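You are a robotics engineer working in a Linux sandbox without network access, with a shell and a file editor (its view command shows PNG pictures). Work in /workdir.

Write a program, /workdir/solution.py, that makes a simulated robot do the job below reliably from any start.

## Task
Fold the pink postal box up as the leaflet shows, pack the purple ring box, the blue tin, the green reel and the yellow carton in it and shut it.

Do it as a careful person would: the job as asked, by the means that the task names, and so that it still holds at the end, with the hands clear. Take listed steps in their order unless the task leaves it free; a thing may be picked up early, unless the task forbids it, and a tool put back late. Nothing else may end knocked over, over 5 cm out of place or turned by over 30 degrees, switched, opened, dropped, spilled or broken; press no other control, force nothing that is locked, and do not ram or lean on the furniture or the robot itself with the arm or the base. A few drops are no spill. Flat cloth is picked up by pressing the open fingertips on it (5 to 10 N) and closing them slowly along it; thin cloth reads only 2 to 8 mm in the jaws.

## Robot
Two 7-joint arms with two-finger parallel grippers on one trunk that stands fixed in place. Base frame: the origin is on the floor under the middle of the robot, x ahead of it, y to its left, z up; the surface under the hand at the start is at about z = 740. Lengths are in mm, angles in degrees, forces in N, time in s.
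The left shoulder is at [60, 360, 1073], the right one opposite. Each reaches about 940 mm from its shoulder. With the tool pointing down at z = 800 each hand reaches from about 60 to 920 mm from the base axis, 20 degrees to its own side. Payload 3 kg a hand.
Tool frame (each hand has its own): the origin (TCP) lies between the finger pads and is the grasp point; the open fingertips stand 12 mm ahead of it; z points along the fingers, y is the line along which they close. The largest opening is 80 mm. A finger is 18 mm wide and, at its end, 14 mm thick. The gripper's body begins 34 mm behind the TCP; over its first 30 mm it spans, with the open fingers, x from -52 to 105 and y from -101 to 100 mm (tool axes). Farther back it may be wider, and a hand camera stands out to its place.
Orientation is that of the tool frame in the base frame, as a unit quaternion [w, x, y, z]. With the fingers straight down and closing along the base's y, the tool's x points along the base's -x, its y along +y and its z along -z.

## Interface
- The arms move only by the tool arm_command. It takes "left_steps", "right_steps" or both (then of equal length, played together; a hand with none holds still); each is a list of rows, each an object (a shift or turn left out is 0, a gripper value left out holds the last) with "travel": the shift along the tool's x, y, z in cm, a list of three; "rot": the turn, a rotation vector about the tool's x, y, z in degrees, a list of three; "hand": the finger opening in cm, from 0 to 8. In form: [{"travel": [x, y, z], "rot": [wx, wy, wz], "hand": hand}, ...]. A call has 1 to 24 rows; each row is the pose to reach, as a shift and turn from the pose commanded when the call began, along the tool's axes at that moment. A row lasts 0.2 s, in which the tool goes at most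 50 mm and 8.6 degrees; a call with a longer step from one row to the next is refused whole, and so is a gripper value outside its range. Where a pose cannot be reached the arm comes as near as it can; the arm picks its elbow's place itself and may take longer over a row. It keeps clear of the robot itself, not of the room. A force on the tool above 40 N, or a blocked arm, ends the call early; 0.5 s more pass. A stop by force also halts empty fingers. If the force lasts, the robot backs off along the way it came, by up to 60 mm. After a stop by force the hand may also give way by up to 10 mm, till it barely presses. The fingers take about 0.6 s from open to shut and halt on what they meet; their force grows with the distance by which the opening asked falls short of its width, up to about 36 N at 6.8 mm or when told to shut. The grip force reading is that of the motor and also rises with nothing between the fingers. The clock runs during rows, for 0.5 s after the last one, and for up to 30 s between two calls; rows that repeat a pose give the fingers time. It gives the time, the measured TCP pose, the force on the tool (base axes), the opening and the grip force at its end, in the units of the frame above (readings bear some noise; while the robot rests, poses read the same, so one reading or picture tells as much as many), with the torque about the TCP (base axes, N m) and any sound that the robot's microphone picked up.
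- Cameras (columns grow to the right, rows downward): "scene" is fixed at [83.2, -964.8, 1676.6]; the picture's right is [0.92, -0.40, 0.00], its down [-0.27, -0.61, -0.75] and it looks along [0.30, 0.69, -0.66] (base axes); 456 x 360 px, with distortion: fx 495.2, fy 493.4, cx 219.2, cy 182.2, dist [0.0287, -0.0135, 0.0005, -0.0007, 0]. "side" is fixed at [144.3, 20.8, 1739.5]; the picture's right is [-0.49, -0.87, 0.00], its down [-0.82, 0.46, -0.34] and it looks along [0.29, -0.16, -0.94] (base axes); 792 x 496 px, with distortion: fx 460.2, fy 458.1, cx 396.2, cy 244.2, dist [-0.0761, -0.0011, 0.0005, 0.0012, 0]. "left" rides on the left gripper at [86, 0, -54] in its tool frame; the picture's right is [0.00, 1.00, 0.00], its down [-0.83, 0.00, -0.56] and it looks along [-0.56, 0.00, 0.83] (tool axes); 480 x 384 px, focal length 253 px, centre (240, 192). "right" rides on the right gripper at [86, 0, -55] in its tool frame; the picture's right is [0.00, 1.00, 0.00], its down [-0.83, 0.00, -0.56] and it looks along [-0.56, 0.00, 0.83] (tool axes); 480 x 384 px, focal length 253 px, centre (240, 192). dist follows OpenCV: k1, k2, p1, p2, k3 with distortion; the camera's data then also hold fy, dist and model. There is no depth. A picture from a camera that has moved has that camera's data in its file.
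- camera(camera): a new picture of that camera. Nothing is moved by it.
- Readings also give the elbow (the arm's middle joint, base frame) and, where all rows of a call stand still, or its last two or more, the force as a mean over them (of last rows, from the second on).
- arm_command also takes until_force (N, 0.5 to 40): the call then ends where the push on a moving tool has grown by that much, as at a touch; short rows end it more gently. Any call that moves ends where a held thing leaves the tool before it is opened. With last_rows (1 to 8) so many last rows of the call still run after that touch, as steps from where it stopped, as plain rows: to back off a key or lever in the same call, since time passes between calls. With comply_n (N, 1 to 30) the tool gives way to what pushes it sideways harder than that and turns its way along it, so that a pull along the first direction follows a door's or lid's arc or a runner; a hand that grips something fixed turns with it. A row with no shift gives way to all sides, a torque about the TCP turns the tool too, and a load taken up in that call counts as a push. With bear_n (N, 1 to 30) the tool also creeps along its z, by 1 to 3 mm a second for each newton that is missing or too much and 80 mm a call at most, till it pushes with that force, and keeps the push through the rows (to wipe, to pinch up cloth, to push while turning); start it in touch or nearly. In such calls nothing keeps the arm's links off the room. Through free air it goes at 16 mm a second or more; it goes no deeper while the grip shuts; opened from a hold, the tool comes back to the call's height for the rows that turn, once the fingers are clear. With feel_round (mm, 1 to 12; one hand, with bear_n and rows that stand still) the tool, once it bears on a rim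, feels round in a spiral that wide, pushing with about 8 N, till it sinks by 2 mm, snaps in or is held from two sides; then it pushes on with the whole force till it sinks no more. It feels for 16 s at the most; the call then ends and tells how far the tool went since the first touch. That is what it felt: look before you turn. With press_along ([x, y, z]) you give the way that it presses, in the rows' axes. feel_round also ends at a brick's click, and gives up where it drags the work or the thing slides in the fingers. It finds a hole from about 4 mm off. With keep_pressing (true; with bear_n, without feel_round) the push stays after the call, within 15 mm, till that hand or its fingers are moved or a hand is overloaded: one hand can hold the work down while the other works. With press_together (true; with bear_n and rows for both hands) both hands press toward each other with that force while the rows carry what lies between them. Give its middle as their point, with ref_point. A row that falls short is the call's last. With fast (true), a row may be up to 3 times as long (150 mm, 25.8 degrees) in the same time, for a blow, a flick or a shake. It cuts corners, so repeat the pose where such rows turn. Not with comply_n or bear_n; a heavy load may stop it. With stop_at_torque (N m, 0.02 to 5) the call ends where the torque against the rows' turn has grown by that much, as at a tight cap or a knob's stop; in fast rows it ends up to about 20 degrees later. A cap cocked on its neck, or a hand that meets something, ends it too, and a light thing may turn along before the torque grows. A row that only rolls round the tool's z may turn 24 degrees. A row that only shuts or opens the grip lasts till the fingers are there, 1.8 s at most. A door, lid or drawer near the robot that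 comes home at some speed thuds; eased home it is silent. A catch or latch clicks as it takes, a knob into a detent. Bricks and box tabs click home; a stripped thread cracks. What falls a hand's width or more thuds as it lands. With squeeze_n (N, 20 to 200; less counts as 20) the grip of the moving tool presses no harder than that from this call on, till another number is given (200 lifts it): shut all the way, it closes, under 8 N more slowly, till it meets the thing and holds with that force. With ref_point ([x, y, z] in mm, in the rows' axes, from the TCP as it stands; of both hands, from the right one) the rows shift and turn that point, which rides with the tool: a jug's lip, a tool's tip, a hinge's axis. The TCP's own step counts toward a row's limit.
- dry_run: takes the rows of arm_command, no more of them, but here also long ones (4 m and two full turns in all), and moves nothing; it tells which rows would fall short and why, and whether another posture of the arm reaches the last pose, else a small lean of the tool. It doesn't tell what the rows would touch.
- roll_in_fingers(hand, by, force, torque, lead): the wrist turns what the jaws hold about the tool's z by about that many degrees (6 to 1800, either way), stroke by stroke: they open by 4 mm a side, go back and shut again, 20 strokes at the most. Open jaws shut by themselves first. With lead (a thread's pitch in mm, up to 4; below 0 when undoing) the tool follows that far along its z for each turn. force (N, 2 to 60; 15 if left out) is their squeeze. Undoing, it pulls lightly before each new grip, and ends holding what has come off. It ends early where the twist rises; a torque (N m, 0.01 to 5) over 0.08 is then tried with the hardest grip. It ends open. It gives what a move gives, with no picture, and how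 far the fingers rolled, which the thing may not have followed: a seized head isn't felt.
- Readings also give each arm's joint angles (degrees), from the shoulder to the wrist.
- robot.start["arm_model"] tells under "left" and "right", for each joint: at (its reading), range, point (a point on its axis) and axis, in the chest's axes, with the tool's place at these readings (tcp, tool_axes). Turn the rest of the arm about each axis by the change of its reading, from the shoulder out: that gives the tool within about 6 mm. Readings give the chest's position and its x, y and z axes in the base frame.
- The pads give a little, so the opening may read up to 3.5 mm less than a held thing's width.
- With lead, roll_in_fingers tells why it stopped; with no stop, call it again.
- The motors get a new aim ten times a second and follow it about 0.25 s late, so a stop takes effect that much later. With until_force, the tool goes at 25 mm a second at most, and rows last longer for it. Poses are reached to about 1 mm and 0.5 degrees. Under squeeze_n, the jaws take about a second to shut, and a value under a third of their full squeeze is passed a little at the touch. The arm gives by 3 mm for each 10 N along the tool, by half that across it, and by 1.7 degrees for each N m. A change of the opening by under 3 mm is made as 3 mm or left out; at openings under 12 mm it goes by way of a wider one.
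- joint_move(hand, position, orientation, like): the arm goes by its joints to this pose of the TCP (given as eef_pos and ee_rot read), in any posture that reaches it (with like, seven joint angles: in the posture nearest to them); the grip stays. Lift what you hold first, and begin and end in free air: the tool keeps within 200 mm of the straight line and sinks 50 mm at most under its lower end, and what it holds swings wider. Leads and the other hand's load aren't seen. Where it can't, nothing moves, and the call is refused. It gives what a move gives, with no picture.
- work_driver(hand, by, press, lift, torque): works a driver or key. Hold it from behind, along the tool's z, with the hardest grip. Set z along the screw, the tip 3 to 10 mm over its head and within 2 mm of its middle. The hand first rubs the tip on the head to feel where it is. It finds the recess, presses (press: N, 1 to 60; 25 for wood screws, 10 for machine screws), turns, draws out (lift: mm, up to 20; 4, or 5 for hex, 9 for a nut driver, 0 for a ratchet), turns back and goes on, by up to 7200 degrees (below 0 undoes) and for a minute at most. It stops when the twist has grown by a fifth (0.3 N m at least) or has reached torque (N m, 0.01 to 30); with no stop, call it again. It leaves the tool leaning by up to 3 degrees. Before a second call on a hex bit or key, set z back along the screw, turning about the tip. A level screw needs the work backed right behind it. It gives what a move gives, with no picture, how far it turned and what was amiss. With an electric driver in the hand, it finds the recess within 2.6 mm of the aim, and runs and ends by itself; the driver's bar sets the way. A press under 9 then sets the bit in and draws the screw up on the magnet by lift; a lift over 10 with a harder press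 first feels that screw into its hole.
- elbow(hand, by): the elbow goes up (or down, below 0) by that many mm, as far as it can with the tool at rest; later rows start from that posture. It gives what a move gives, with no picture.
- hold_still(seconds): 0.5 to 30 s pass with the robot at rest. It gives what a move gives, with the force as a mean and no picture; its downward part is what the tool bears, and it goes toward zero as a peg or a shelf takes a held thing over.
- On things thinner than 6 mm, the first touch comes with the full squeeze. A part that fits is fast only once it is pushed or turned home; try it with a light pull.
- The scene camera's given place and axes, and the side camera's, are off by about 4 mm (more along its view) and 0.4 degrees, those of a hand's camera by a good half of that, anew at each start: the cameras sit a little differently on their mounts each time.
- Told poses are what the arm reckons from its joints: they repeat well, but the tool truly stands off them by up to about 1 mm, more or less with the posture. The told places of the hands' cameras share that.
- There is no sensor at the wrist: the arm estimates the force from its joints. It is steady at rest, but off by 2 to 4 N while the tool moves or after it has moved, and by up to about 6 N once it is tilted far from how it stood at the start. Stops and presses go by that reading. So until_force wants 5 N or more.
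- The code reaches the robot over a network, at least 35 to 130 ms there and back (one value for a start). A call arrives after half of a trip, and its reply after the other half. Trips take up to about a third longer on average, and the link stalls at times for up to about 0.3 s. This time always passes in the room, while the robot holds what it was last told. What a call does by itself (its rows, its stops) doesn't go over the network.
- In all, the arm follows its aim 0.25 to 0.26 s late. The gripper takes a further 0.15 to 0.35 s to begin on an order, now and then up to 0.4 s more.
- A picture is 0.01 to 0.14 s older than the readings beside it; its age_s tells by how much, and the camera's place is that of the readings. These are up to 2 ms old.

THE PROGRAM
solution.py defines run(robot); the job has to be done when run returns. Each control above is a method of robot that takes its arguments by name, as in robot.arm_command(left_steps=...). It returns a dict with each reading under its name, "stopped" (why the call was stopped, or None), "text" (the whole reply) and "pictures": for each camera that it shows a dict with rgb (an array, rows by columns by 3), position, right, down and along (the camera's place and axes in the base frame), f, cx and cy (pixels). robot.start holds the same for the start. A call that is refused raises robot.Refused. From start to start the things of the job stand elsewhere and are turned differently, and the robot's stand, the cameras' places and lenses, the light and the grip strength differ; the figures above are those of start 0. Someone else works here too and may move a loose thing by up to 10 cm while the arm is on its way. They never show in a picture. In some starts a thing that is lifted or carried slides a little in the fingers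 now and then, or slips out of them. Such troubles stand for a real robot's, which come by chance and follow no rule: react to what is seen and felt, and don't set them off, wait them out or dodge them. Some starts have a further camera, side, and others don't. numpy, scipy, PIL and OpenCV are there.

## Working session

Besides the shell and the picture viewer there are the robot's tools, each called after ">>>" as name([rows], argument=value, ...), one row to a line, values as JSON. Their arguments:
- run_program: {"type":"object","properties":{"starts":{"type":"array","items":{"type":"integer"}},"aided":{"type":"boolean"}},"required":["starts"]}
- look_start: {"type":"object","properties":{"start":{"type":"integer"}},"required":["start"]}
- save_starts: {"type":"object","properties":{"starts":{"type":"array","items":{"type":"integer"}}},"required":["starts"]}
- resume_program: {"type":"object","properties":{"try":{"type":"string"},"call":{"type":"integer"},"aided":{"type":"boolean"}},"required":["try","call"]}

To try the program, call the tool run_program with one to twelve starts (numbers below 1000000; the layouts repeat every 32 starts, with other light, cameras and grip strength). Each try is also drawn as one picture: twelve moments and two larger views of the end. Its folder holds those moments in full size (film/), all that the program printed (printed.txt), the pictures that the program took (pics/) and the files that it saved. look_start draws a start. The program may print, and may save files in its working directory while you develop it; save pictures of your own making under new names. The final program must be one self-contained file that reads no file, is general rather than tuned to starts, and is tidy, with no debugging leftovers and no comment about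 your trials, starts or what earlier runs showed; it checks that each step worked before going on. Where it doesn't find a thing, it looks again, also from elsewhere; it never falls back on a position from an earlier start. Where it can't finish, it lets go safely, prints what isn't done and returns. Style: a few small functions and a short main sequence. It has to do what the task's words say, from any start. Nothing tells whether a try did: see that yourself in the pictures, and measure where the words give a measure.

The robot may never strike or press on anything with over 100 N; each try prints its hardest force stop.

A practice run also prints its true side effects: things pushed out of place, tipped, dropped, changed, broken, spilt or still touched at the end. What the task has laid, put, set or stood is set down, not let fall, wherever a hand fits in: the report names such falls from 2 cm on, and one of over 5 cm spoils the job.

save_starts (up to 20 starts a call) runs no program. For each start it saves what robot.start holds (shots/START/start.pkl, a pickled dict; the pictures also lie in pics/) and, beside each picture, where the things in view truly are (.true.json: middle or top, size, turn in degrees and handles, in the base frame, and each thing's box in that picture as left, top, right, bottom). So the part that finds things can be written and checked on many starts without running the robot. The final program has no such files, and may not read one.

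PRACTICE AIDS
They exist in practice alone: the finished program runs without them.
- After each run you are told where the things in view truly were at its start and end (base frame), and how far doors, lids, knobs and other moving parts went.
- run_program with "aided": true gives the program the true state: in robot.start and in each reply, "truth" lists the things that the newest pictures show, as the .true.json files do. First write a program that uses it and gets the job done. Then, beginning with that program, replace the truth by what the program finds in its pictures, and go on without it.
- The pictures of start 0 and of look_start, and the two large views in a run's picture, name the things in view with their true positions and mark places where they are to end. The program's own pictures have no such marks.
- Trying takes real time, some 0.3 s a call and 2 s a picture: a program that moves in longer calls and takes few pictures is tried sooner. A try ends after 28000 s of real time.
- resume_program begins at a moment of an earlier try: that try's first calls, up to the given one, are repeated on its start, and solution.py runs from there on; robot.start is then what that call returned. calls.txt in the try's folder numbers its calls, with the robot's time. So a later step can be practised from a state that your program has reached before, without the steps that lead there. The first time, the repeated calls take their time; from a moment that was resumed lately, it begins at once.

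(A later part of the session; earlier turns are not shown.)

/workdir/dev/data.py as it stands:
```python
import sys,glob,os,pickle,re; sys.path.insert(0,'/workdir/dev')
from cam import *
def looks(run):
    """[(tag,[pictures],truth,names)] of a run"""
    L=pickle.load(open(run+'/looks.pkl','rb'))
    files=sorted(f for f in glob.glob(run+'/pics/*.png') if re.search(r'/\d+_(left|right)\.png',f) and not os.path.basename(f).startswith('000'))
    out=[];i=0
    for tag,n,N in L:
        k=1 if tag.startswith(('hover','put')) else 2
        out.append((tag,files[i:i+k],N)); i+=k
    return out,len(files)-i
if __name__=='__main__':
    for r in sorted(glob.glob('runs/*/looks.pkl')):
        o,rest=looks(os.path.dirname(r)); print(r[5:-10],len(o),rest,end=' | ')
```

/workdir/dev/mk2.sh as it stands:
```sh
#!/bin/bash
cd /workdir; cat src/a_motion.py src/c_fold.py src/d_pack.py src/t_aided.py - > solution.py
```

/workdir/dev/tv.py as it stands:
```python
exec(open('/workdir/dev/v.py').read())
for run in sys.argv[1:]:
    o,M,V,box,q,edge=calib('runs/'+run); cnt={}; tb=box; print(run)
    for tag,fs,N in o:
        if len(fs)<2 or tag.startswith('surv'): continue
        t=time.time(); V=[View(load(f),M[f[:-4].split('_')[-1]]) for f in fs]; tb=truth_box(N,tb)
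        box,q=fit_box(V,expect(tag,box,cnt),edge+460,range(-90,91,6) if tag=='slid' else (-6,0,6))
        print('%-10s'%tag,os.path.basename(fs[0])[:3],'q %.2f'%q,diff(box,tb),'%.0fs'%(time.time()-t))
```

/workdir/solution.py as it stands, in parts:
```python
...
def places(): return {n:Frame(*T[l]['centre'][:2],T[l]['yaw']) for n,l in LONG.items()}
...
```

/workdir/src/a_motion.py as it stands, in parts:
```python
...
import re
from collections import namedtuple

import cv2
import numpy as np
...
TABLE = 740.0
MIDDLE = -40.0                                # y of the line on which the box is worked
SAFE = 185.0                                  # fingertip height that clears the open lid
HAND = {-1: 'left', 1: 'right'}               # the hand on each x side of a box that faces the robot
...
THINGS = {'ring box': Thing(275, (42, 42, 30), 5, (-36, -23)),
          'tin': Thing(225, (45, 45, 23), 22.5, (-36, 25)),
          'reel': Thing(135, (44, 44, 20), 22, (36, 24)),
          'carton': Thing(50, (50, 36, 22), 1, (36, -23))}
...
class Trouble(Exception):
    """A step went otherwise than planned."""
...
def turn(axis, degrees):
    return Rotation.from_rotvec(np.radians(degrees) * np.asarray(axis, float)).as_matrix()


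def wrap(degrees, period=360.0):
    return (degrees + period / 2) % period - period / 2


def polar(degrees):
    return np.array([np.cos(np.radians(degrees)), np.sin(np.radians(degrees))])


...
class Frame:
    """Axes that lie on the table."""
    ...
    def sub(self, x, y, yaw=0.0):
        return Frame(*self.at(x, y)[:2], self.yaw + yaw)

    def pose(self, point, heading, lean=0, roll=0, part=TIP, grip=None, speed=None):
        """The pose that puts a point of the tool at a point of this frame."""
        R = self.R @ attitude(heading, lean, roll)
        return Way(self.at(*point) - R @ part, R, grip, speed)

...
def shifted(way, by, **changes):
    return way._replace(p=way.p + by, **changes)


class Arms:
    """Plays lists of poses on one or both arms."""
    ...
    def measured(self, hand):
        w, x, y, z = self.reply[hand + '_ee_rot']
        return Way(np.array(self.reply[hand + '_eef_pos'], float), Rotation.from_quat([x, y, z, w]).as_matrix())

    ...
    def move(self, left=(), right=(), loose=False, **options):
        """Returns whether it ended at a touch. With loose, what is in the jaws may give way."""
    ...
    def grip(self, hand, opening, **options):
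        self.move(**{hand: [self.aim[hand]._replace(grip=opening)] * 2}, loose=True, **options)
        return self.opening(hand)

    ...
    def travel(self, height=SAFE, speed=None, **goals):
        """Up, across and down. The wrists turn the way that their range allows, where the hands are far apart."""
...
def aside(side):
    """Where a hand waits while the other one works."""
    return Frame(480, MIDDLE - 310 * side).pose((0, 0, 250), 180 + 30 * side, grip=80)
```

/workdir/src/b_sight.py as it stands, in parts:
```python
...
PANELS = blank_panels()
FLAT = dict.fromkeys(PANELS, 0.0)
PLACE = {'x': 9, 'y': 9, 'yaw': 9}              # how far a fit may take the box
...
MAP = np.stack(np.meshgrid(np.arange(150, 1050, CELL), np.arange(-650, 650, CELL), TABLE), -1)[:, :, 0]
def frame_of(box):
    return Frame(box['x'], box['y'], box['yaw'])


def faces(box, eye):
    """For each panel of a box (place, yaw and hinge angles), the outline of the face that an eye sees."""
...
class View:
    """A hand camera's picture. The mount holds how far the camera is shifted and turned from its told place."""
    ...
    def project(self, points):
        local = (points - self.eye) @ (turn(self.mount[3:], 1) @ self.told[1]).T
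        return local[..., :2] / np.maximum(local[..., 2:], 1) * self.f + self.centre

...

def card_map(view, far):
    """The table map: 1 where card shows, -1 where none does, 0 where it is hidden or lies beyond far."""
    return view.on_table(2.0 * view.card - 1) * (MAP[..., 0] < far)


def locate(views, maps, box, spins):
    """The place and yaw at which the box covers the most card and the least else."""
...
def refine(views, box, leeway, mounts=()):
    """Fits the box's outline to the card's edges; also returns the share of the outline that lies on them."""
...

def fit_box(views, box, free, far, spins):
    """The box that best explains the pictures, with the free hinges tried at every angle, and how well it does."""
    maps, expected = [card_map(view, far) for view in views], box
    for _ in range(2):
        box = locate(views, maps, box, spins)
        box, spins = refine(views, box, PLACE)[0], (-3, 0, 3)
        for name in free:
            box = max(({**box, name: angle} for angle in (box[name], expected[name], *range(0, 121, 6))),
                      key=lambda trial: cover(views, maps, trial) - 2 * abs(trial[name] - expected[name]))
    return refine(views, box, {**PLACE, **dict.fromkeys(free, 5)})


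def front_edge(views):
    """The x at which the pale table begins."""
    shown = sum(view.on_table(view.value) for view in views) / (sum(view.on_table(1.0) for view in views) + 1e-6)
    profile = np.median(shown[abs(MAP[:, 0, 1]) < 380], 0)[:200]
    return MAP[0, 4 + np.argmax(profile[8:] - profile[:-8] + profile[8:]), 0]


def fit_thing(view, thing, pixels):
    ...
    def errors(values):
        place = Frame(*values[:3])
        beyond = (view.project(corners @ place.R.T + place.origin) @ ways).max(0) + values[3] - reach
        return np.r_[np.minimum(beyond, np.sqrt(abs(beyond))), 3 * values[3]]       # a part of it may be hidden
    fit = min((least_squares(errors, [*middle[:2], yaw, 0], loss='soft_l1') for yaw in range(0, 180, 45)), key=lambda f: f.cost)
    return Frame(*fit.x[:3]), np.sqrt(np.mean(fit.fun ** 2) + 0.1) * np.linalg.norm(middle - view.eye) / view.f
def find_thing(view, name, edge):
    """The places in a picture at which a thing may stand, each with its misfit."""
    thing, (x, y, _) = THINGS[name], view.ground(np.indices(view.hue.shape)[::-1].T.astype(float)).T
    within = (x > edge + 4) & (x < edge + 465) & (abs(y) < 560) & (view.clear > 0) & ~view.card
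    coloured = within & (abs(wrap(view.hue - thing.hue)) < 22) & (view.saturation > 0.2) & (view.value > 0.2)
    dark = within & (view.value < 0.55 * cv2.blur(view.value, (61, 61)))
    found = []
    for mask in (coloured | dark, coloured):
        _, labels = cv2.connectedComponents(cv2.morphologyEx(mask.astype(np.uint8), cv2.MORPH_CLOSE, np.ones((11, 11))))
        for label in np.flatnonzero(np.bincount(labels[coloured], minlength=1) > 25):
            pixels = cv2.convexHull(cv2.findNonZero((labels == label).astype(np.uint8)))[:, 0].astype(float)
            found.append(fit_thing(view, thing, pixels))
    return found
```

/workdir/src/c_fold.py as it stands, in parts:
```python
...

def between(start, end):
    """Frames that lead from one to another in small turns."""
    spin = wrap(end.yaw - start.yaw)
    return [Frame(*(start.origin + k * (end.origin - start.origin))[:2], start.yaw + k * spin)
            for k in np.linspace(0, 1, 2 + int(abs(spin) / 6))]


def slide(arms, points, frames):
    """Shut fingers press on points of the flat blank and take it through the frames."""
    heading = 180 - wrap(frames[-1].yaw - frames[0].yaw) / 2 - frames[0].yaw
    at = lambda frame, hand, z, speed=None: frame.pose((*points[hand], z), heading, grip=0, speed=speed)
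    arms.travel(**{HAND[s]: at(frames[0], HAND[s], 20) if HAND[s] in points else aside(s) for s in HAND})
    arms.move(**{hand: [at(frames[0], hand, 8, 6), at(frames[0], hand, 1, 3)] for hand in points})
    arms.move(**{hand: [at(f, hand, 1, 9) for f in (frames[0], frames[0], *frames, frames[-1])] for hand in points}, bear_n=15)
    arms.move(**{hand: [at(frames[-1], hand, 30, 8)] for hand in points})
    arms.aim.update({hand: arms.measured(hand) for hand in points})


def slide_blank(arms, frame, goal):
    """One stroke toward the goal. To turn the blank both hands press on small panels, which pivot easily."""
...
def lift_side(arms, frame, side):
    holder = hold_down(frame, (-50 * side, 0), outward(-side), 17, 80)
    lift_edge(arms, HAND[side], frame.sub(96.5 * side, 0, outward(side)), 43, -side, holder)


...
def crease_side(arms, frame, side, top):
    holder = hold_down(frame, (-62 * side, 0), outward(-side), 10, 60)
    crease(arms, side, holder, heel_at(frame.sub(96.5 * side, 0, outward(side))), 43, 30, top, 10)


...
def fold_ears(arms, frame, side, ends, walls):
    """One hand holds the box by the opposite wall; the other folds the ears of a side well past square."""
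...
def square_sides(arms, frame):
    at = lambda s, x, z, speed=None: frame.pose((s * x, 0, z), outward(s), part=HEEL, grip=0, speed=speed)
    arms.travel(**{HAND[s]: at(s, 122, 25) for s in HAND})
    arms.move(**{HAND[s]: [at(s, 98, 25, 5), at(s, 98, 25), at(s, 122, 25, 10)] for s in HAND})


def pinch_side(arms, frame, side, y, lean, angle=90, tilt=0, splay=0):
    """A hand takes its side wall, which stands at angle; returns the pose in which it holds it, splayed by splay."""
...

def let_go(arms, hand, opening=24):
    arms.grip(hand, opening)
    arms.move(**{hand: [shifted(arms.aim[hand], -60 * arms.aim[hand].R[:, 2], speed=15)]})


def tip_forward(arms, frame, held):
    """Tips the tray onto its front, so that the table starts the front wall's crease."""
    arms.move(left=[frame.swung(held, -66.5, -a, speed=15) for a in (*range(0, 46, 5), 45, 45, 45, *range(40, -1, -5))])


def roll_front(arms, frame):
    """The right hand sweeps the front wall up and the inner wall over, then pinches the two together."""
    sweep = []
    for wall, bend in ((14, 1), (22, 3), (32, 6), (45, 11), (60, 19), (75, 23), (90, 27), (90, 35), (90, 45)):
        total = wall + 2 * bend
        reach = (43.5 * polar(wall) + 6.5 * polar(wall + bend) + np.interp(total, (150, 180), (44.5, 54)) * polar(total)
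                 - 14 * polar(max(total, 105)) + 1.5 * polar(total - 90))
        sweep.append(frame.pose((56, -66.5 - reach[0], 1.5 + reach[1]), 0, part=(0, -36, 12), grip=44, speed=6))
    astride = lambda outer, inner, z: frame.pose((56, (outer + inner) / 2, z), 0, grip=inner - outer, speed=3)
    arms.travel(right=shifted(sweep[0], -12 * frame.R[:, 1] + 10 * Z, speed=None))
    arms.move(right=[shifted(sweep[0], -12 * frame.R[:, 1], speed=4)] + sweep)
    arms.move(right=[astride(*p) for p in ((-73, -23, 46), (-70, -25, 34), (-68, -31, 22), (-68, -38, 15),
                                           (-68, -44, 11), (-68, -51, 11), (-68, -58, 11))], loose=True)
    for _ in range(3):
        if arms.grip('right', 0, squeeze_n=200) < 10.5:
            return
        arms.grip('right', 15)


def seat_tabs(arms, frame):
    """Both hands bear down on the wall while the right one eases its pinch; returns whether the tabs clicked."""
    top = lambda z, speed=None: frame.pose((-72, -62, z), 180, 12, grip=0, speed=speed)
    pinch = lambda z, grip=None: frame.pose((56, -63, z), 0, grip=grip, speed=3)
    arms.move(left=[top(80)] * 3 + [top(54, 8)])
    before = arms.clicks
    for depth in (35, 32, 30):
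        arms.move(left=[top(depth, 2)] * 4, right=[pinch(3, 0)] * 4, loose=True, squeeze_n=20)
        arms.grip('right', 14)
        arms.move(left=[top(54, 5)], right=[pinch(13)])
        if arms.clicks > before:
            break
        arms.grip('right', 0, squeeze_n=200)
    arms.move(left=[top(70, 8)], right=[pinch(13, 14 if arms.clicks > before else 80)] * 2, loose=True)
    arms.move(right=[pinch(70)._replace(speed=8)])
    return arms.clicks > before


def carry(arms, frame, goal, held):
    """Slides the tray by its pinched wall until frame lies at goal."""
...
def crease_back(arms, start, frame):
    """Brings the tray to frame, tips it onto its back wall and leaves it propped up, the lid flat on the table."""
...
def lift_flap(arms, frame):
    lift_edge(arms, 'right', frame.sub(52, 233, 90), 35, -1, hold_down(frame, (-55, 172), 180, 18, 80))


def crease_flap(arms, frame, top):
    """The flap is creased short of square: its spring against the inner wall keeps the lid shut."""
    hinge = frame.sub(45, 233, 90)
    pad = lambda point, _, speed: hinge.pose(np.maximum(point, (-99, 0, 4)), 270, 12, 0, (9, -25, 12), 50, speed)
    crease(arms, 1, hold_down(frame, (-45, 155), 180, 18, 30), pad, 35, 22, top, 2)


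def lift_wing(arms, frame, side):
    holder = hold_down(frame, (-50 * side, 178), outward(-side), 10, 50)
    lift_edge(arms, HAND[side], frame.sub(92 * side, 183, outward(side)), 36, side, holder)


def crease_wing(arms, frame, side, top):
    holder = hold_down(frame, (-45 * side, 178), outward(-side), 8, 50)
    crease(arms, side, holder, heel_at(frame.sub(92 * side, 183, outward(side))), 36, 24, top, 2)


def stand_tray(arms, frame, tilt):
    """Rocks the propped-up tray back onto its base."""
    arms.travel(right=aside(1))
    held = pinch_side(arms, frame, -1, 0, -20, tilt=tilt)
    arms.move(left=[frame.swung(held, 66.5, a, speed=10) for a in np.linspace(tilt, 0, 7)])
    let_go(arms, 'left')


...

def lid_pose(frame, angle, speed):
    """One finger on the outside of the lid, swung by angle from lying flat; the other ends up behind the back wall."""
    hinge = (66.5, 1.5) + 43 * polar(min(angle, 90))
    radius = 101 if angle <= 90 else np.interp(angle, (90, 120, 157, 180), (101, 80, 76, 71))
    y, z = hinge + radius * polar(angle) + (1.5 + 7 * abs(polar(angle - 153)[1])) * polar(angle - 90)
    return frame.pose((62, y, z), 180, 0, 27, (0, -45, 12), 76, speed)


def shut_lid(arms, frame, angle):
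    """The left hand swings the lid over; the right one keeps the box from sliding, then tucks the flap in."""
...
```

```bash
cd /workdir
python - <<'E'
s=open('src/b_sight.py').read()
s=s.replace('''        beyond = (view.project(corners @ place.R.T + place.origin) @ ways).max(0) + values[3] - reach
        return np.r_[np.minimum(beyond, np.sqrt(abs(beyond))), 3 * values[3]]       # a part of it may be hidden
''','''        return np.r_[(view.project(corners @ place.R.T + place.origin) @ ways).max(0) + values[3] - reach, 3 * values[3]]
''')
s=s.replace("for mask in (coloured | dark, coloured):","for mask in (coloured | dark, coloured, cv2.morphologyEx(coloured.astype(np.uint8), cv2.MORPH_OPEN, np.ones((4, 4)), anchor=(2, 2))):".replace("np.ones((4, 4)), anchor=(2, 2)","np.ones((3, 3))"))
s=s.replace("np.flatnonzero(np.bincount(labels[coloured], minlength=1) > 25)","1 + np.flatnonzero(np.bincount(labels[coloured])[1:] > 25)")
s+='''

class Eyes:
    """Keeps track of the table's edge, the box and the things with the cameras on the hands."""

    def __init__(self, arms):
        self.arms, self.mounts = arms, {hand: np.zeros(6) for hand in HAND.values()}
        self.edge, self.box, self.places = None, None, {}

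    @property
    def frame(self):
        return frame_of(self.box)

    @property
    def middle(self):
        corners = np.vstack(faces(self.box, Z))
        return (corners.min(0) + corners.max(0))[:2] / 2

    def views(self, **poses):
        self.arms.travel(**poses)
        return [View(self.arms.robot.camera(camera=hand)['pictures'][hand], self.mounts[hand]) for hand in poses]

    def pair(self, x, y, gap, height, heading, lean):
        """Views from either side of a point."""
        return self.views(**{HAND[s]: Frame(min(x, 720), y - gap * s).pose((0, 0, height), 180 + heading * s, lean, grip=80)
                             for s in HAND})

    def spot(self, views, name):
        """Notes where a thing stands; returns whether the views show it."""
        options = [option for view in views for option in find_thing(view, name, self.edge)]
        place, misfit = min(options, key=lambda option: option[1], default=(None, 99))
        if misfit < 3.5:
            self.places[name] = place
        return misfit < 3.5

    def search(self, names):
        """Looks over the table from one place after another till the things have shown; returns the first views."""
        first = None
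        for where in ((520, 0, 220, 330, 0, -22), (600, 0, 300, 280, 0, -22), (620, 0, 150, 300, 140, -10), (500, 0, 145, 240, 70, 4)):
            views = self.pair(*where)
            first, self.edge = first or views, self.edge or front_edge(views)
            names = [name for name in names if not self.spot(views, name)]
            if not names:
                return first
        raise Trouble('I cannot find the ' + ' and the '.join(names))

    def survey(self):
        views = self.search(THINGS)
        maps = [card_map(view, self.edge) for view in views]
        self.box = locate(views, maps, {**FLAT, 'x': 550, 'y': 0, 'yaw': 0}, range(0, 360, 6))
        self.look()

    def look(self, expected=()):
        """Measures the box, and above all the hinges that are expected to have changed."""
        self.box.update(expected)
        free = [name for name in expected if name in PANELS]
        for height, spins, free in ((240, (-6, 0, 6), free), (300, range(0, 360, 6), free), (240, (-6, 0, 6), PANELS)):
            views = self.pair(*self.middle - (50, 0), 145, height, 70, 4)
            box, match = fit_box(views, self.box, free, self.edge, spins)
            if not any(box[name] for name in PANELS):
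                box, match = refine(views, box, PLACE, list(self.mounts.values()))
            self.box.update(box if match > 0.75 else {key: box[key] for key in PLACE})
            if match > 0.75:
                return views
        raise Trouble('I cannot make out the box')

    def calibrate(self):
        """Finds how the cameras sit on the hands from views of the flat blank; returns whether they agree."""
        x, y = self.middle
        views = self.pair(x - 60, y, 150, 110, 0, 0) + self.pair(x + 40, y, 150, 260, 140, -10) + self.look()
        self.box, match = refine(views, self.box, PLACE, list(self.mounts.values()))
        return match > 0.85
'''
s=s.replace("def card_map(view, far):","def card_map(view, edge):").replace("0 where it is hidden or lies beyond far.","0 where it is hidden or the leaflet may stand.").replace("(MAP[..., 0] < far)","(MAP[..., 0] < edge + DEPTH)")
s=s.replace("def fit_box(views, box, free, far, spins)","def fit_box(views, box, free, edge, spins)").replace("card_map(view, far) for","card_map(view, edge) for").replace("(x < edge + 465)","(x < edge + DEPTH)")
s=s.replace("return MAP[0, 4 + np.argmax","return MAP[0, 6 + np.argmax")
open('src/b_sight.py','w').write(s)
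s=open('src/a_motion.py').read()
s=s.replace("MIDDLE = -40.0 ","DEPTH = 460.0                                 # free depth of the table, from its edge to the leaflet\nMIDDLE = -40.0 ")
open('src/a_motion.py','w').write(s)

s=open('src/c_fold.py').read()
a=s.index("def between"); b=s.index("def slide(")
s=s[:a]+s[b:]
a=s.index("def roll_front"); b=s.index("def seat_tabs")
s=s[:a]+'''def astride(frame, outer, inner, z, speed=3):
    return frame.pose((56, (outer + inner) / 2, z), 0, grip=inner - outer, speed=speed)


def sweep_front(arms, frame):
    """The right hand sweeps the lifted front wall up and the inner wall over."""
    sweep = []
    for wall, bend in ((14, 1), (22, 3), (32, 6), (45, 11), (60, 19), (75, 23), (90, 27), (90, 35), (90, 45)):
        total = wall + 2 * bend
        reach = (43.5 * polar(wall) + 6.5 * polar(wall + bend) + np.interp(total, (150, 180), (44.5, 54)) * polar(total)
                 - 14 * polar(max(total, 105)) + 1.5 * polar(total - 90))
        sweep.append(frame.pose((56, -66.5 - reach[0], 1.5 + reach[1]), 0, part=(0, -36, 12), grip=44, speed=6))
    arms.travel(right=shifted(sweep[0], -12 * frame.R[:, 1] + 10 * Z, speed=None))
    arms.move(right=[shifted(sweep[0], -12 * frame.R[:, 1], speed=4)] + sweep)


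def gather_front(arms, frame):
    """The right hand pushes up a front wall that has sprung back with the inner wall bent over."""
    arms.travel(right=astride(frame, -115, -35, 100, None))
    arms.move(right=[astride(frame, *p, 6) for p in ((-115, -35, 28), (-69, 11, 28), (-69, 11, 52), (-72, -23, 52))])


def pinch_front(arms, frame):
    """The right hand brings the inner wall down and pinches it to the front wall."""
    arms.move(right=[astride(frame, *p) for p in ((-73, -23, 46), (-70, -25, 34), (-68, -31, 22), (-68, -38, 15),
                                                  (-68, -44, 11), (-68, -51, 11), (-68, -58, 11))], loose=True)
    for _ in range(3):
        if arms.grip('right', 0, squeeze_n=200) < 10.5:
            return
        arms.grip('right', 15)


'''+s[b:]
s=s.replace('''def let_go(arms, hand, opening=24):
    arms.grip(hand, opening)
    arms.move(**{hand: [shifted(arms.aim[hand], -60 * arms.aim[hand].R[:, 2], speed=15)]})


''','')
s=s.replace('''    """Both hands bear down on the wall while the right one eases its pinch; returns whether the tabs clicked."""''','''    """Both hands bear down on the wall, harder each time, till the tabs click into their slots."""''')
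s=s.replace("    arms.move(right=[pinch(70)._replace(speed=8)])\n    return arms.clicks > before\n","    arms.move(right=[pinch(70)._replace(speed=8)])\n")
s=s.replace("held = pinch_side(arms, frame, -1, 0, -20, tilt=tilt)","held = pinch_side(arms, frame, -1, 0, -np.interp(frame.origin[0], (420, 500), (13, 20)), tilt=tilt)")
s=s.replace('''def stand_tray''','''def stand_tray''')
s=s.replace('''def lid_pose''','''def turn_tray(arms, frame, goal):
    arms.travel(right=aside(1))
    carry(arms, frame, goal, pinch_side(arms, frame, -1, 0, -20))
    let_go(arms, 'left')


def lid_pose''')
open('src/c_fold.py','w').write(s)
s=open('src/a_motion.py').read()
s+='''

def let_go(arms, hand, opening=24):
    arms.grip(hand, opening)
    arms.move(**{hand: [shifted(arms.aim[hand], -60 * arms.aim[hand].R[:, 2], speed=15)]})


def withdraw(arms):
    """Sets down what a hand carries, lets go of the box and draws back."""
    for hand in HAND.values():
        opening = arms.opening(hand)
        if opening > 25 and arms.reply[hand + '_gripper_force'] > 12:
            arms.move(**{hand: [shifted(arms.aim[hand], Z * (TABLE + 12 - arms.aim[hand].p[2]), speed=5)]}, until_force=7)
        if arms.aim[hand].p[2] < TABLE + SAFE:
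            let_go(arms, hand, max(opening + 9, 24) if opening > 1 else 0)
'''
open('src/a_motion.py','w').write(s)
E
cat > src/d_pack.py <<'E'


# ---------------------------------------------------------------- packing

def side_of(place):
    return -1 if place.origin[1] > MIDDLE else 1


def stretch(place):
    """How far the nearer hand has to lean toward the robot to get at a place."""
    return np.clip((np.hypot(place.origin[0] - 60, abs(place.origin[1]) - 360) - 745) / 3, 0, 25)


def grasp(name, places, either_way):
    """The frame of a grasp that keeps the fingers clear of the other things, and the width that it takes."""
    place, (length, width, _) = places[name], THINGS[name].size
    turns = range(0, 360, 15 if 2 * THINGS[name].corner == width else 90)
    grasps = [(place.sub(0, 0, a), length if a % 180 else width) for a in turns if either_way or length == width or a % 180]

    def merit(option):
        room = min([60] + [np.linalg.norm(option[0].at(0, y) - other.origin)
                           for y in (-45, 45) for other in places.values() if other is not place])
        return room - (wrap(option[0].yaw - 180 - 10 * side_of(place)) / 18) ** 2
    return max(grasps, key=merit)


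def approach(arms, eyes, name, either_way):
    """Brings the nearer hand over a thing, following it if it has been moved; returns the hand and its grasp."""
    for _ in range(4):
        place = eyes.places[name]
        side, (start, _) = side_of(place), grasp(name, eyes.places, either_way)
        views = eyes.views(**{HAND[side]: start.pose((0, 0, 110), 0, stretch(place), grip=80)}, waiting=-side)
        if not eyes.spot(views, name):
            eyes.search([name])
        elif np.linalg.norm(eyes.places[name].origin - place.origin) < 12:
            return HAND[side], *grasp(name, eyes.places, either_way)
    raise Trouble('I cannot get over the ' + name)


def pick_up(arms, hand, start, width, floor, lean):
    at = lambda z, speed, grip=None: start.pose((0, 0, z), 0, lean, grip=grip, speed=speed)
    arms.move(**{hand: [at(55, 25, width + (14 if floor else 24))]})
    if arms.move(**{hand: [at(floor + 5 + lean / 7, 5)]}, until_force=8):
        raise Trouble('a finger landed on something')
    if abs(arms.grip(hand, 0, squeeze_n=20) - width) > 5:
        raise Trouble('the thing is not in the fingers')


def set_down(arms, hand, route, floor, lean):
    """Carries a thing low along a route and lowers it by touch at the end; returns whether it got to the floor."""
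    at = lambda frame, z, speed: frame.pose((0, 0, z + lean / 7), 0, lean, speed=speed)
    for frame, height in route:
        arms.travel(height, 30, **{hand: at(frame, height, 30)})
    arms.move(**{hand: [at(frame, floor + 12, 5), at(frame, floor + 3.5, 2)]}, until_force=7)
    return arms.measured(hand).p[2] < at(frame, floor + 19, None).p[2]


def clearance(place, blank, bench):
    """How far a place is from where the blank will be slid, turned and folded."""
    gaps = [abs(place.origin[1] - MIDDLE) - 255]
    for k in np.linspace(0.2, 1, 5):
        x, y, _ = (place.origin - (1 - k) * blank.at(0, 53) - k * bench.at(0, 20)) @ blank.R
        gaps.append(np.hypot(max(abs(x) - 140, 0), max(abs(y) - 215, 0)))
    return min(gaps)


def park(arms, eyes, name):
    """Moves a thing to a free place beside the room that the folding needs."""
    hand, start, width = approach(arms, eyes, name, True)

    def merit(spot):
        room = [110, 35 + clearance(spot, eyes.frame, bench(eyes)), 35 + clearance(spot, eyes.frame, eyes.frame.sub(0, 33))]
        room += [np.linalg.norm(spot.origin - place.origin) for other, place in eyes.places.items() if other != name]
        return min(room) - np.linalg.norm(spot.origin - start.origin) / 50
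    side = -1 if hand == 'left' else 1
    spot = max((Frame(eyes.edge + x, MIDDLE - side * y, 180) for x in range(70, 271, 50) for y in (325, 385)), key=merit)
    pick_up(arms, hand, start, width, 0, stretch(start))
    set_down(arms, hand, [(spot.sub(0, 0, 0 if width == THINGS[name].size[0] else 90 * side), 45)], 0, stretch(start))
    let_go(arms, hand, width + 9)
    eyes.places[name] = spot


def put_in(arms, eyes, name):
    """Puts a thing in its place in the box, or back where it was if that place is blocked."""
    if stretch(eyes.places[name]) > 5:
        return park(arms, eyes, name)
    hand, start, width = approach(arms, eyes, name, False)
    frame, (x, y) = eyes.frame, THINGS[name].slot
    across, along, _ = (start.origin - frame.origin) @ frame.R
    floor = 3 * (abs(across) < 95 and abs(along) < 65)
    route = [(start, 45), *[(frame.sub(np.sign(across) * 240, y, 270), 45)] * (abs(across) > 240), (frame.sub(x, y, 270), 62)]
    pick_up(arms, hand, start, width, floor, 0)
    if not set_down(arms, hand, route[1:], 3, 0):
        set_down(arms, hand, [(frame, 62) for frame, _ in route[-2::-1]], floor, 0)
    let_go(arms, hand, width + 9)
E
cat > src/e_job.py <<'E'


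# ---------------------------------------------------------------- the job

def bench(eyes):
    """Where the blank is folded."""
    return Frame(eyes.edge + 175, MIDDLE, -90)


def lies_at(eyes, goal, distance):
    return np.linalg.norm(eyes.frame.origin - goal.origin) < distance and abs(wrap(eyes.frame.yaw - goal.yaw)) < 4


def placed(frame):
    return {'x': frame.origin[0], 'y': frame.origin[1], 'yaw': frame.yaw}


def repeat(arms, action, look, done, tries=3):
    """Acts and looks till the pictures show it done."""
    for attempt in range(tries + 1):
        if done():
            return
        if attempt < tries:
            try:
                action()
            except Trouble as trouble:
                print('Drawing back:', trouble)
                withdraw(arms)
            look()
    raise Trouble(f'it is not right after {tries} tries')


def fold(arms, eyes, action, expected, least):
    """Repeats an action till the first of the hinges that it works on stands at the least angle."""
    name = next(iter(expected))
    repeat(arms, action, lambda: eyes.look(expected), lambda: eyes.box[name] >= least)


def make_room(arms, eyes):
    eyes.survey()
    for name in THINGS:
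        repeat(arms, lambda: park(arms, eyes, name), lambda: eyes.search([name]),
               lambda: clearance(eyes.places[name], eyes.frame, bench(eyes)) > 38 and stretch(eyes.places[name]) < 5, 4)


def place_blank(arms, eyes):
    eyes.look()
    for _ in range(3):
        repeat(arms, lambda: slide_blank(arms, eyes.frame, bench(eyes)), lambda: eyes.look(placed(bench(eyes)), True),
               lambda: lies_at(eyes, bench(eyes), 12), 8)
        if eyes.calibrate() and lies_at(eyes, bench(eyes), 16):
            return
    raise Trouble('the views of the blank disagree')


def fold_sides(arms, eyes):
    for side, hand in HAND.items():
        fold(arms, eyes, lambda: lift_side(arms, eyes.frame, side), {hand + ' side': 22}, 12)
    for side, hand in HAND.items():
        fold(arms, eyes, lambda: crease_side(arms, eyes.frame, side, 134), {hand + ' side': 78}, 70)


def tuck_ears(arms, eyes):
    walls = lambda: {side: eyes.box[hand + ' side'] for side, hand in HAND.items()}
    for side, hand in HAND.items():
        ears = {-1: hand + ' front ear', 1: hand + ' back ear'}
        open_ends = lambda: [end for end, ear in ears.items() if eyes.box[ear] < 75]
        repeat(arms, lambda: fold_ears(arms, eyes.frame, side, open_ends(), walls()),
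               lambda: eyes.look({'left side': 76, 'right side': 76, **dict.fromkeys(ears.values(), 88)}), lambda: not open_ends())
    fold(arms, eyes, lambda: square_sides(arms, eyes.frame), {'right side': 78, 'left side': 78}, 75)


def fold_front(arms, eyes):
    def roll():
        frame = eyes.frame
        arms.travel(right=aside(1))
        held = pinch_side(arms, frame, -1, 25, 15, eyes.box['left side'])
        if eyes.box['front'] < 12:
            tip_forward(arms, frame, held)
        (sweep_front if eyes.box['top'] + eyes.box['inner'] < 75 else gather_front)(arms, frame)
        pinch_front(arms, frame)
        let_go(arms, 'left')
        seat_tabs(arms, frame)
    fold(arms, eyes, roll, {'front': 90, 'top': 85, 'inner': 95, 'left side': 89, 'right side': 89}, 82)
    eyes.box.update({'front': 89.5, 'top': 85, 'inner': 95, 'left side': 89.5, 'right side': 89.5})


def fold_back(arms, eyes):
    goal = Frame(np.clip(500, eyes.edge + 75, eyes.edge + 120), MIDDLE, -90)

    def tip():
        if eyes.box['base'] > 8:
            stand_tray(arms, eyes.frame, eyes.box['base'])
            eyes.look({'base': 0, 'back': eyes.box['base']})
        crease_back(arms, eyes.frame, goal)
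    repeat(arms, tip, lambda: eyes.look({'base': 35, 'back': 0, **placed(goal)}),
           lambda: eyes.box['base'] > 27 and lies_at(eyes, goal, 25))
    eyes.box['back'] = 0


def fold_flap(arms, eyes):
    tops = iter((128, 134, 140))
    fold(arms, eyes, lambda: lift_flap(arms, eyes.frame), {'flap': 22, 'base': 35}, 12)
    fold(arms, eyes, lambda: crease_flap(arms, eyes.frame, next(tops)), {'flap': 64, 'base': 35}, 56)


def fold_wings(arms, eyes):
    for side, hand in HAND.items():
        fold(arms, eyes, lambda: lift_wing(arms, eyes.frame, side), {hand + ' wing': 17, 'base': 35}, 12)
    for side, hand in HAND.items():
        fold(arms, eyes, lambda: crease_wing(arms, eyes.frame, side, 172), {hand + ' wing': 94, 'base': 35}, 87)


def pack(arms, eyes):
    def packed(name):
        return np.linalg.norm(eyes.places[name].origin - eyes.frame.at(*THINGS[name].slot)) < 8

    def look(name):
        eyes.look({'back': eyes.box['back']})
        peek = eyes.frame.pose((-10, 40, 150), 270, -15, grip=80)
        if not eyes.spot(eyes.views(left=peek, waiting=1), name):
            eyes.search([name])
    repeat(arms, lambda: stand_tray(arms, eyes.frame, eyes.box['base']), lambda: eyes.look({'base': 0, 'back': 33}),
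           lambda: eyes.box['base'] < 6)
    eyes.box['base'] = 0
    for name in THINGS:
        repeat(arms, lambda: put_in(arms, eyes, name), lambda: look(name), lambda: packed(name), 5)


def shut(arms, eyes):
    goal = Frame(max(eyes.edge + 115, 500), MIDDLE, 0)

    def close():
        repeat(arms, lambda: turn_tray(arms, eyes.frame, goal), lambda: eyes.look({'back': 33, **placed(goal)}),
               lambda: lies_at(eyes, goal, 30))
        shut_lid(arms, eyes.frame, eyes.box['back'])
    repeat(arms, close, lambda: eyes.look({'back': 88, 'lid': 93, 'flap': 85}),
           lambda: eyes.box['back'] > 82 and eyes.box['back'] + eyes.box['lid'] > 174)


STEPS = {'make room': make_room, 'lay the blank square': place_blank, 'fold the sides': fold_sides,
         'fold the ears': tuck_ears, 'roll the front wall': fold_front, 'fold the back wall': fold_back,
         'fold the flap': fold_flap, 'fold the wings': fold_wings, 'pack the things': pack, 'shut the lid': shut}


def run(robot):
    arms = Arms(robot)
    eyes, todo = Eyes(arms), list(STEPS)
    try:
        while todo:
            STEPS[todo[0]](arms, eyes)
            todo.pop(0)
        print('The box is folded, packed and shut.')
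    except (Trouble, robot.Refused) as trouble:
        print(f'Not done: {", ".join(todo)} ({trouble}).')
        with suppress(Trouble, robot.Refused):
            withdraw(arms)
E
python - <<'E'
s=open('src/a_motion.py').read()
s=s.replace("from collections import namedtuple\n","from collections import namedtuple\nfrom contextlib import suppress\n")
open('src/a_motion.py','w').write(s)
s=open('src/b_sight.py').read()
s=s.replace('''    def views(self, **poses):
        self.arms.travel(**poses)
''','''    def views(self, waiting=None, **poses):
        if waiting and np.linalg.norm(self.arms.aim[HAND[waiting]].p - aside(waiting).p) > 20:
            self.arms.travel(**{HAND[waiting]: aside(waiting)})
        self.arms.travel(**poses)
''')
s=s.replace("def look(self, expected=()):","def look(self, expected=(), any_yaw=False):").replace("in ((240, (-6, 0, 6), free), (300, range(0, 360, 6), free), (240, (-6, 0, 6), PANELS)):","in ((240, around if any_yaw else near, free), (300, around, free), (240, near, PANELS)):")
s=s.replace("        free = [name for name in expected if name in PANELS]\n","        free, near, around = [name for name in expected if name in PANELS], (-6, 0, 6), range(0, 360, 6)\n")
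open('src/b_sight.py','w').write(s)
E
cat > src/t_spy.py <<'E'

np.set_printoptions(suppress=True,linewidth=200,precision=1)
import pickle,traceback
T={}; LOG=[]; JL=[]
class Spy:
    def __init__(s,r): s.r=r; s.start=r.start; s.Refused=r.Refused; s.n=0; s.pics=[]
    def __getattr__(s,n):
        def f(**k):
            r=getattr(s.r,n)(**k); s.n+=1
            ex=[l for l in r['text'].split('\n') if l.strip() and not l.startswith(('time','left_','right_','chest','stops so','left joints','right joints','hardest'))] if n=='arm_command' else []
            ex=[l for l in ex if 'as much as was asked' not in l and 'bear_n' not in k and not('until_force' in k and 'limit' not in l and 'left the' not in l)]
            if n!='camera':
                JL.append((s.n,n,r['left_eef_pos'],r['left_joint angles'],r['left_elbow'],r['right_eef_pos'],r['right_joint angles'],r['right_elbow']))
                if r['left_elbow'][1]>425 or r['right_elbow'][1]<-470: print(' #%d'%s.n,'elbows',r['left_elbow'][1],r['right_elbow'][1])
            else: pickle.dump(JL,open('joints.pkl','wb'))
            if ex: print(' #%d'%s.n,re.sub(r'\(the readings.*|; the commanded.*','',' | '.join(ex))[:130])
            for t in r.get('truth') or []: T[t['name'].replace('pink postal box','').strip() or 'box']=dict(t,n=s.n)
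            return r
        return f
TN={'back':'back wall','flap':'lid flap','front':'front wall','top':'wall top','inner':'inner wall','left wing':'left lid wing','right wing':'right lid wing'}
LONG={'ring box':'purple ring box','tin':'blue tin','reel':'green reel','carton':'yellow carton'}
SH=lambda k:''.join(w[0] for w in k.split()) if ' ' in k else k
def truth_box(N):
    if 'box' not in N: return {}
    tilt=N['box']['tilt']; b={k:N[TN.get(k,k)]['now']-(tilt if k=='back' else 0) for k in PANELS if 'now' in N.get(TN.get(k,k),{})}; b['base']=tilt
    P=[];Q=[]
    for n,q in (('box',(0,0)),('left side',(-96.5,0)),('right side',(96.5,0)),('front wall',(0,-66.5)),('back wall',(0,66.5))):
        if n in N: P.append(N[n].get('pivot',N[n]['centre'])); Q.append(q)
    if len(P)>1:
        P=np.array(P)[:,:2];Q=np.array(Q,float); Q[:,1]=66.5+(Q[:,1]-66.5)*np.cos(np.radians(tilt)); p=P-P.mean(0); q=Q-Q.mean(0)
        b['yaw']=np.degrees(np.arctan2((q[:,0]*p[:,1]-q[:,1]*p[:,0]).sum(),(p*q).sum())); b['x'],b['y']=P.mean(0)-turn(Z,b['yaw'])[:2,:2]@Q.mean(0)
    return b
_look,_views,_spot,_fit,_cal=Eyes.look,Eyes.views,Eyes.spot,fit_box,Eyes.calibrate
Q=[]
def fit_box(*a): r=_fit(*a); Q.append(r[1]); return r
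def views(self,waiting=None,**poses):
    v=_views(self,waiting,**poses); n=self.arms.robot.n
    LOG.append(([f.name for f in traceback.extract_stack()][-5:-1],n,list(poses),{k:t for k,t in T.items() if t['n']>n-len(poses)},dict(edge=self.edge,box=dict(self.box or {}),mounts={h:m.copy() for h,m in self.mounts.items()},places={k:(*p.origin[:2],p.yaw) for k,p in self.places.items()})))
    pickle.dump(LOG,open('views.pkl','wb')); return v
def look(self,expected=(),*a):
    Q.clear()
    try: return _look(self,expected,*a)
    finally:
        b=self.box; t=truth_box(LOG[-1][3]); n=self.arms.robot.n
        s='#%d %d %d %d'%(n,round(b['x']),round(b['y']),round(wrap(b['yaw'])))
        if 'x' in t:
            e=(b['x']-t['x'],b['y']-t['y'],wrap(b['yaw']-t['yaw']))
            if np.hypot(*e[:2])>1.8 or abs(e[2])>.9: s+=' ERR %.1f %.1f %.1f'%e
        if min(Q)<.86: s+=' q'+','.join('%.2f'%q for q in Q)
        for k in PANELS:
            bad=k in t and abs(b[k]-t[k])>3.5
            if bad and (k in expected or abs(b[k]-t[k])>7): s+=' %s%d/%d'%(SH(k),round(b[k]),round(t[k]))
            elif k in expected and abs(b[k]-look.A.get(k,0))>2.5: s+=' %s%d'%(SH(k),round(b[k]))
        look.A=dict(b); print(s)
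        pickle.dump(dict(edge=self.edge,box=self.box,mounts=self.mounts,places={k:(*p.origin[:2],p.yaw) for k,p in self.places.items()}),open('state%d.pkl'%n,'wb'))
look.A={}
def spot(self,views,name):
    ok=_spot(self,views,name); t=T.get(LONG[name])
    if ok and t and t['n']>self.arms.robot.n-2:
        e=self.places[name].origin[:2]-t['centre'][:2]
        if np.hypot(*e)>(3 if len(views)==1 else 6): print(' #%d'%self.arms.robot.n,name,'off',e)
    elif not ok: print(' #%d'%self.arms.robot.n,name,'unseen')
    return ok
Eyes.look,Eyes.views,Eyes.spot=look,views,spot
_run=run
def run(robot): _run(Spy(robot))
E
cat > dev/build.sh <<'E'
#!/bin/bash
cd /workdir; cat src/a_motion.py src/b_sight.py src/c_fold.py src/d_pack.py src/e_job.py > solution.py
E
cat > dev/spy.sh <<'E'
#!/bin/bash
# spy.sh [-] : solution with truth logging; with '-', stdin is appended
cd /workdir; cat src/a_motion.py src/b_sight.py src/c_fold.py src/d_pack.py src/e_job.py src/t_spy.py $1 > solution.py
E
chmod +x dev/*.sh; dev/spy.sh; python -m pyflakes solution.py 2>&1 | head; python -c "import solution"; wc -l solution.py
```

```text
python3.13: No module named pyflakes
1082 solution.py
```

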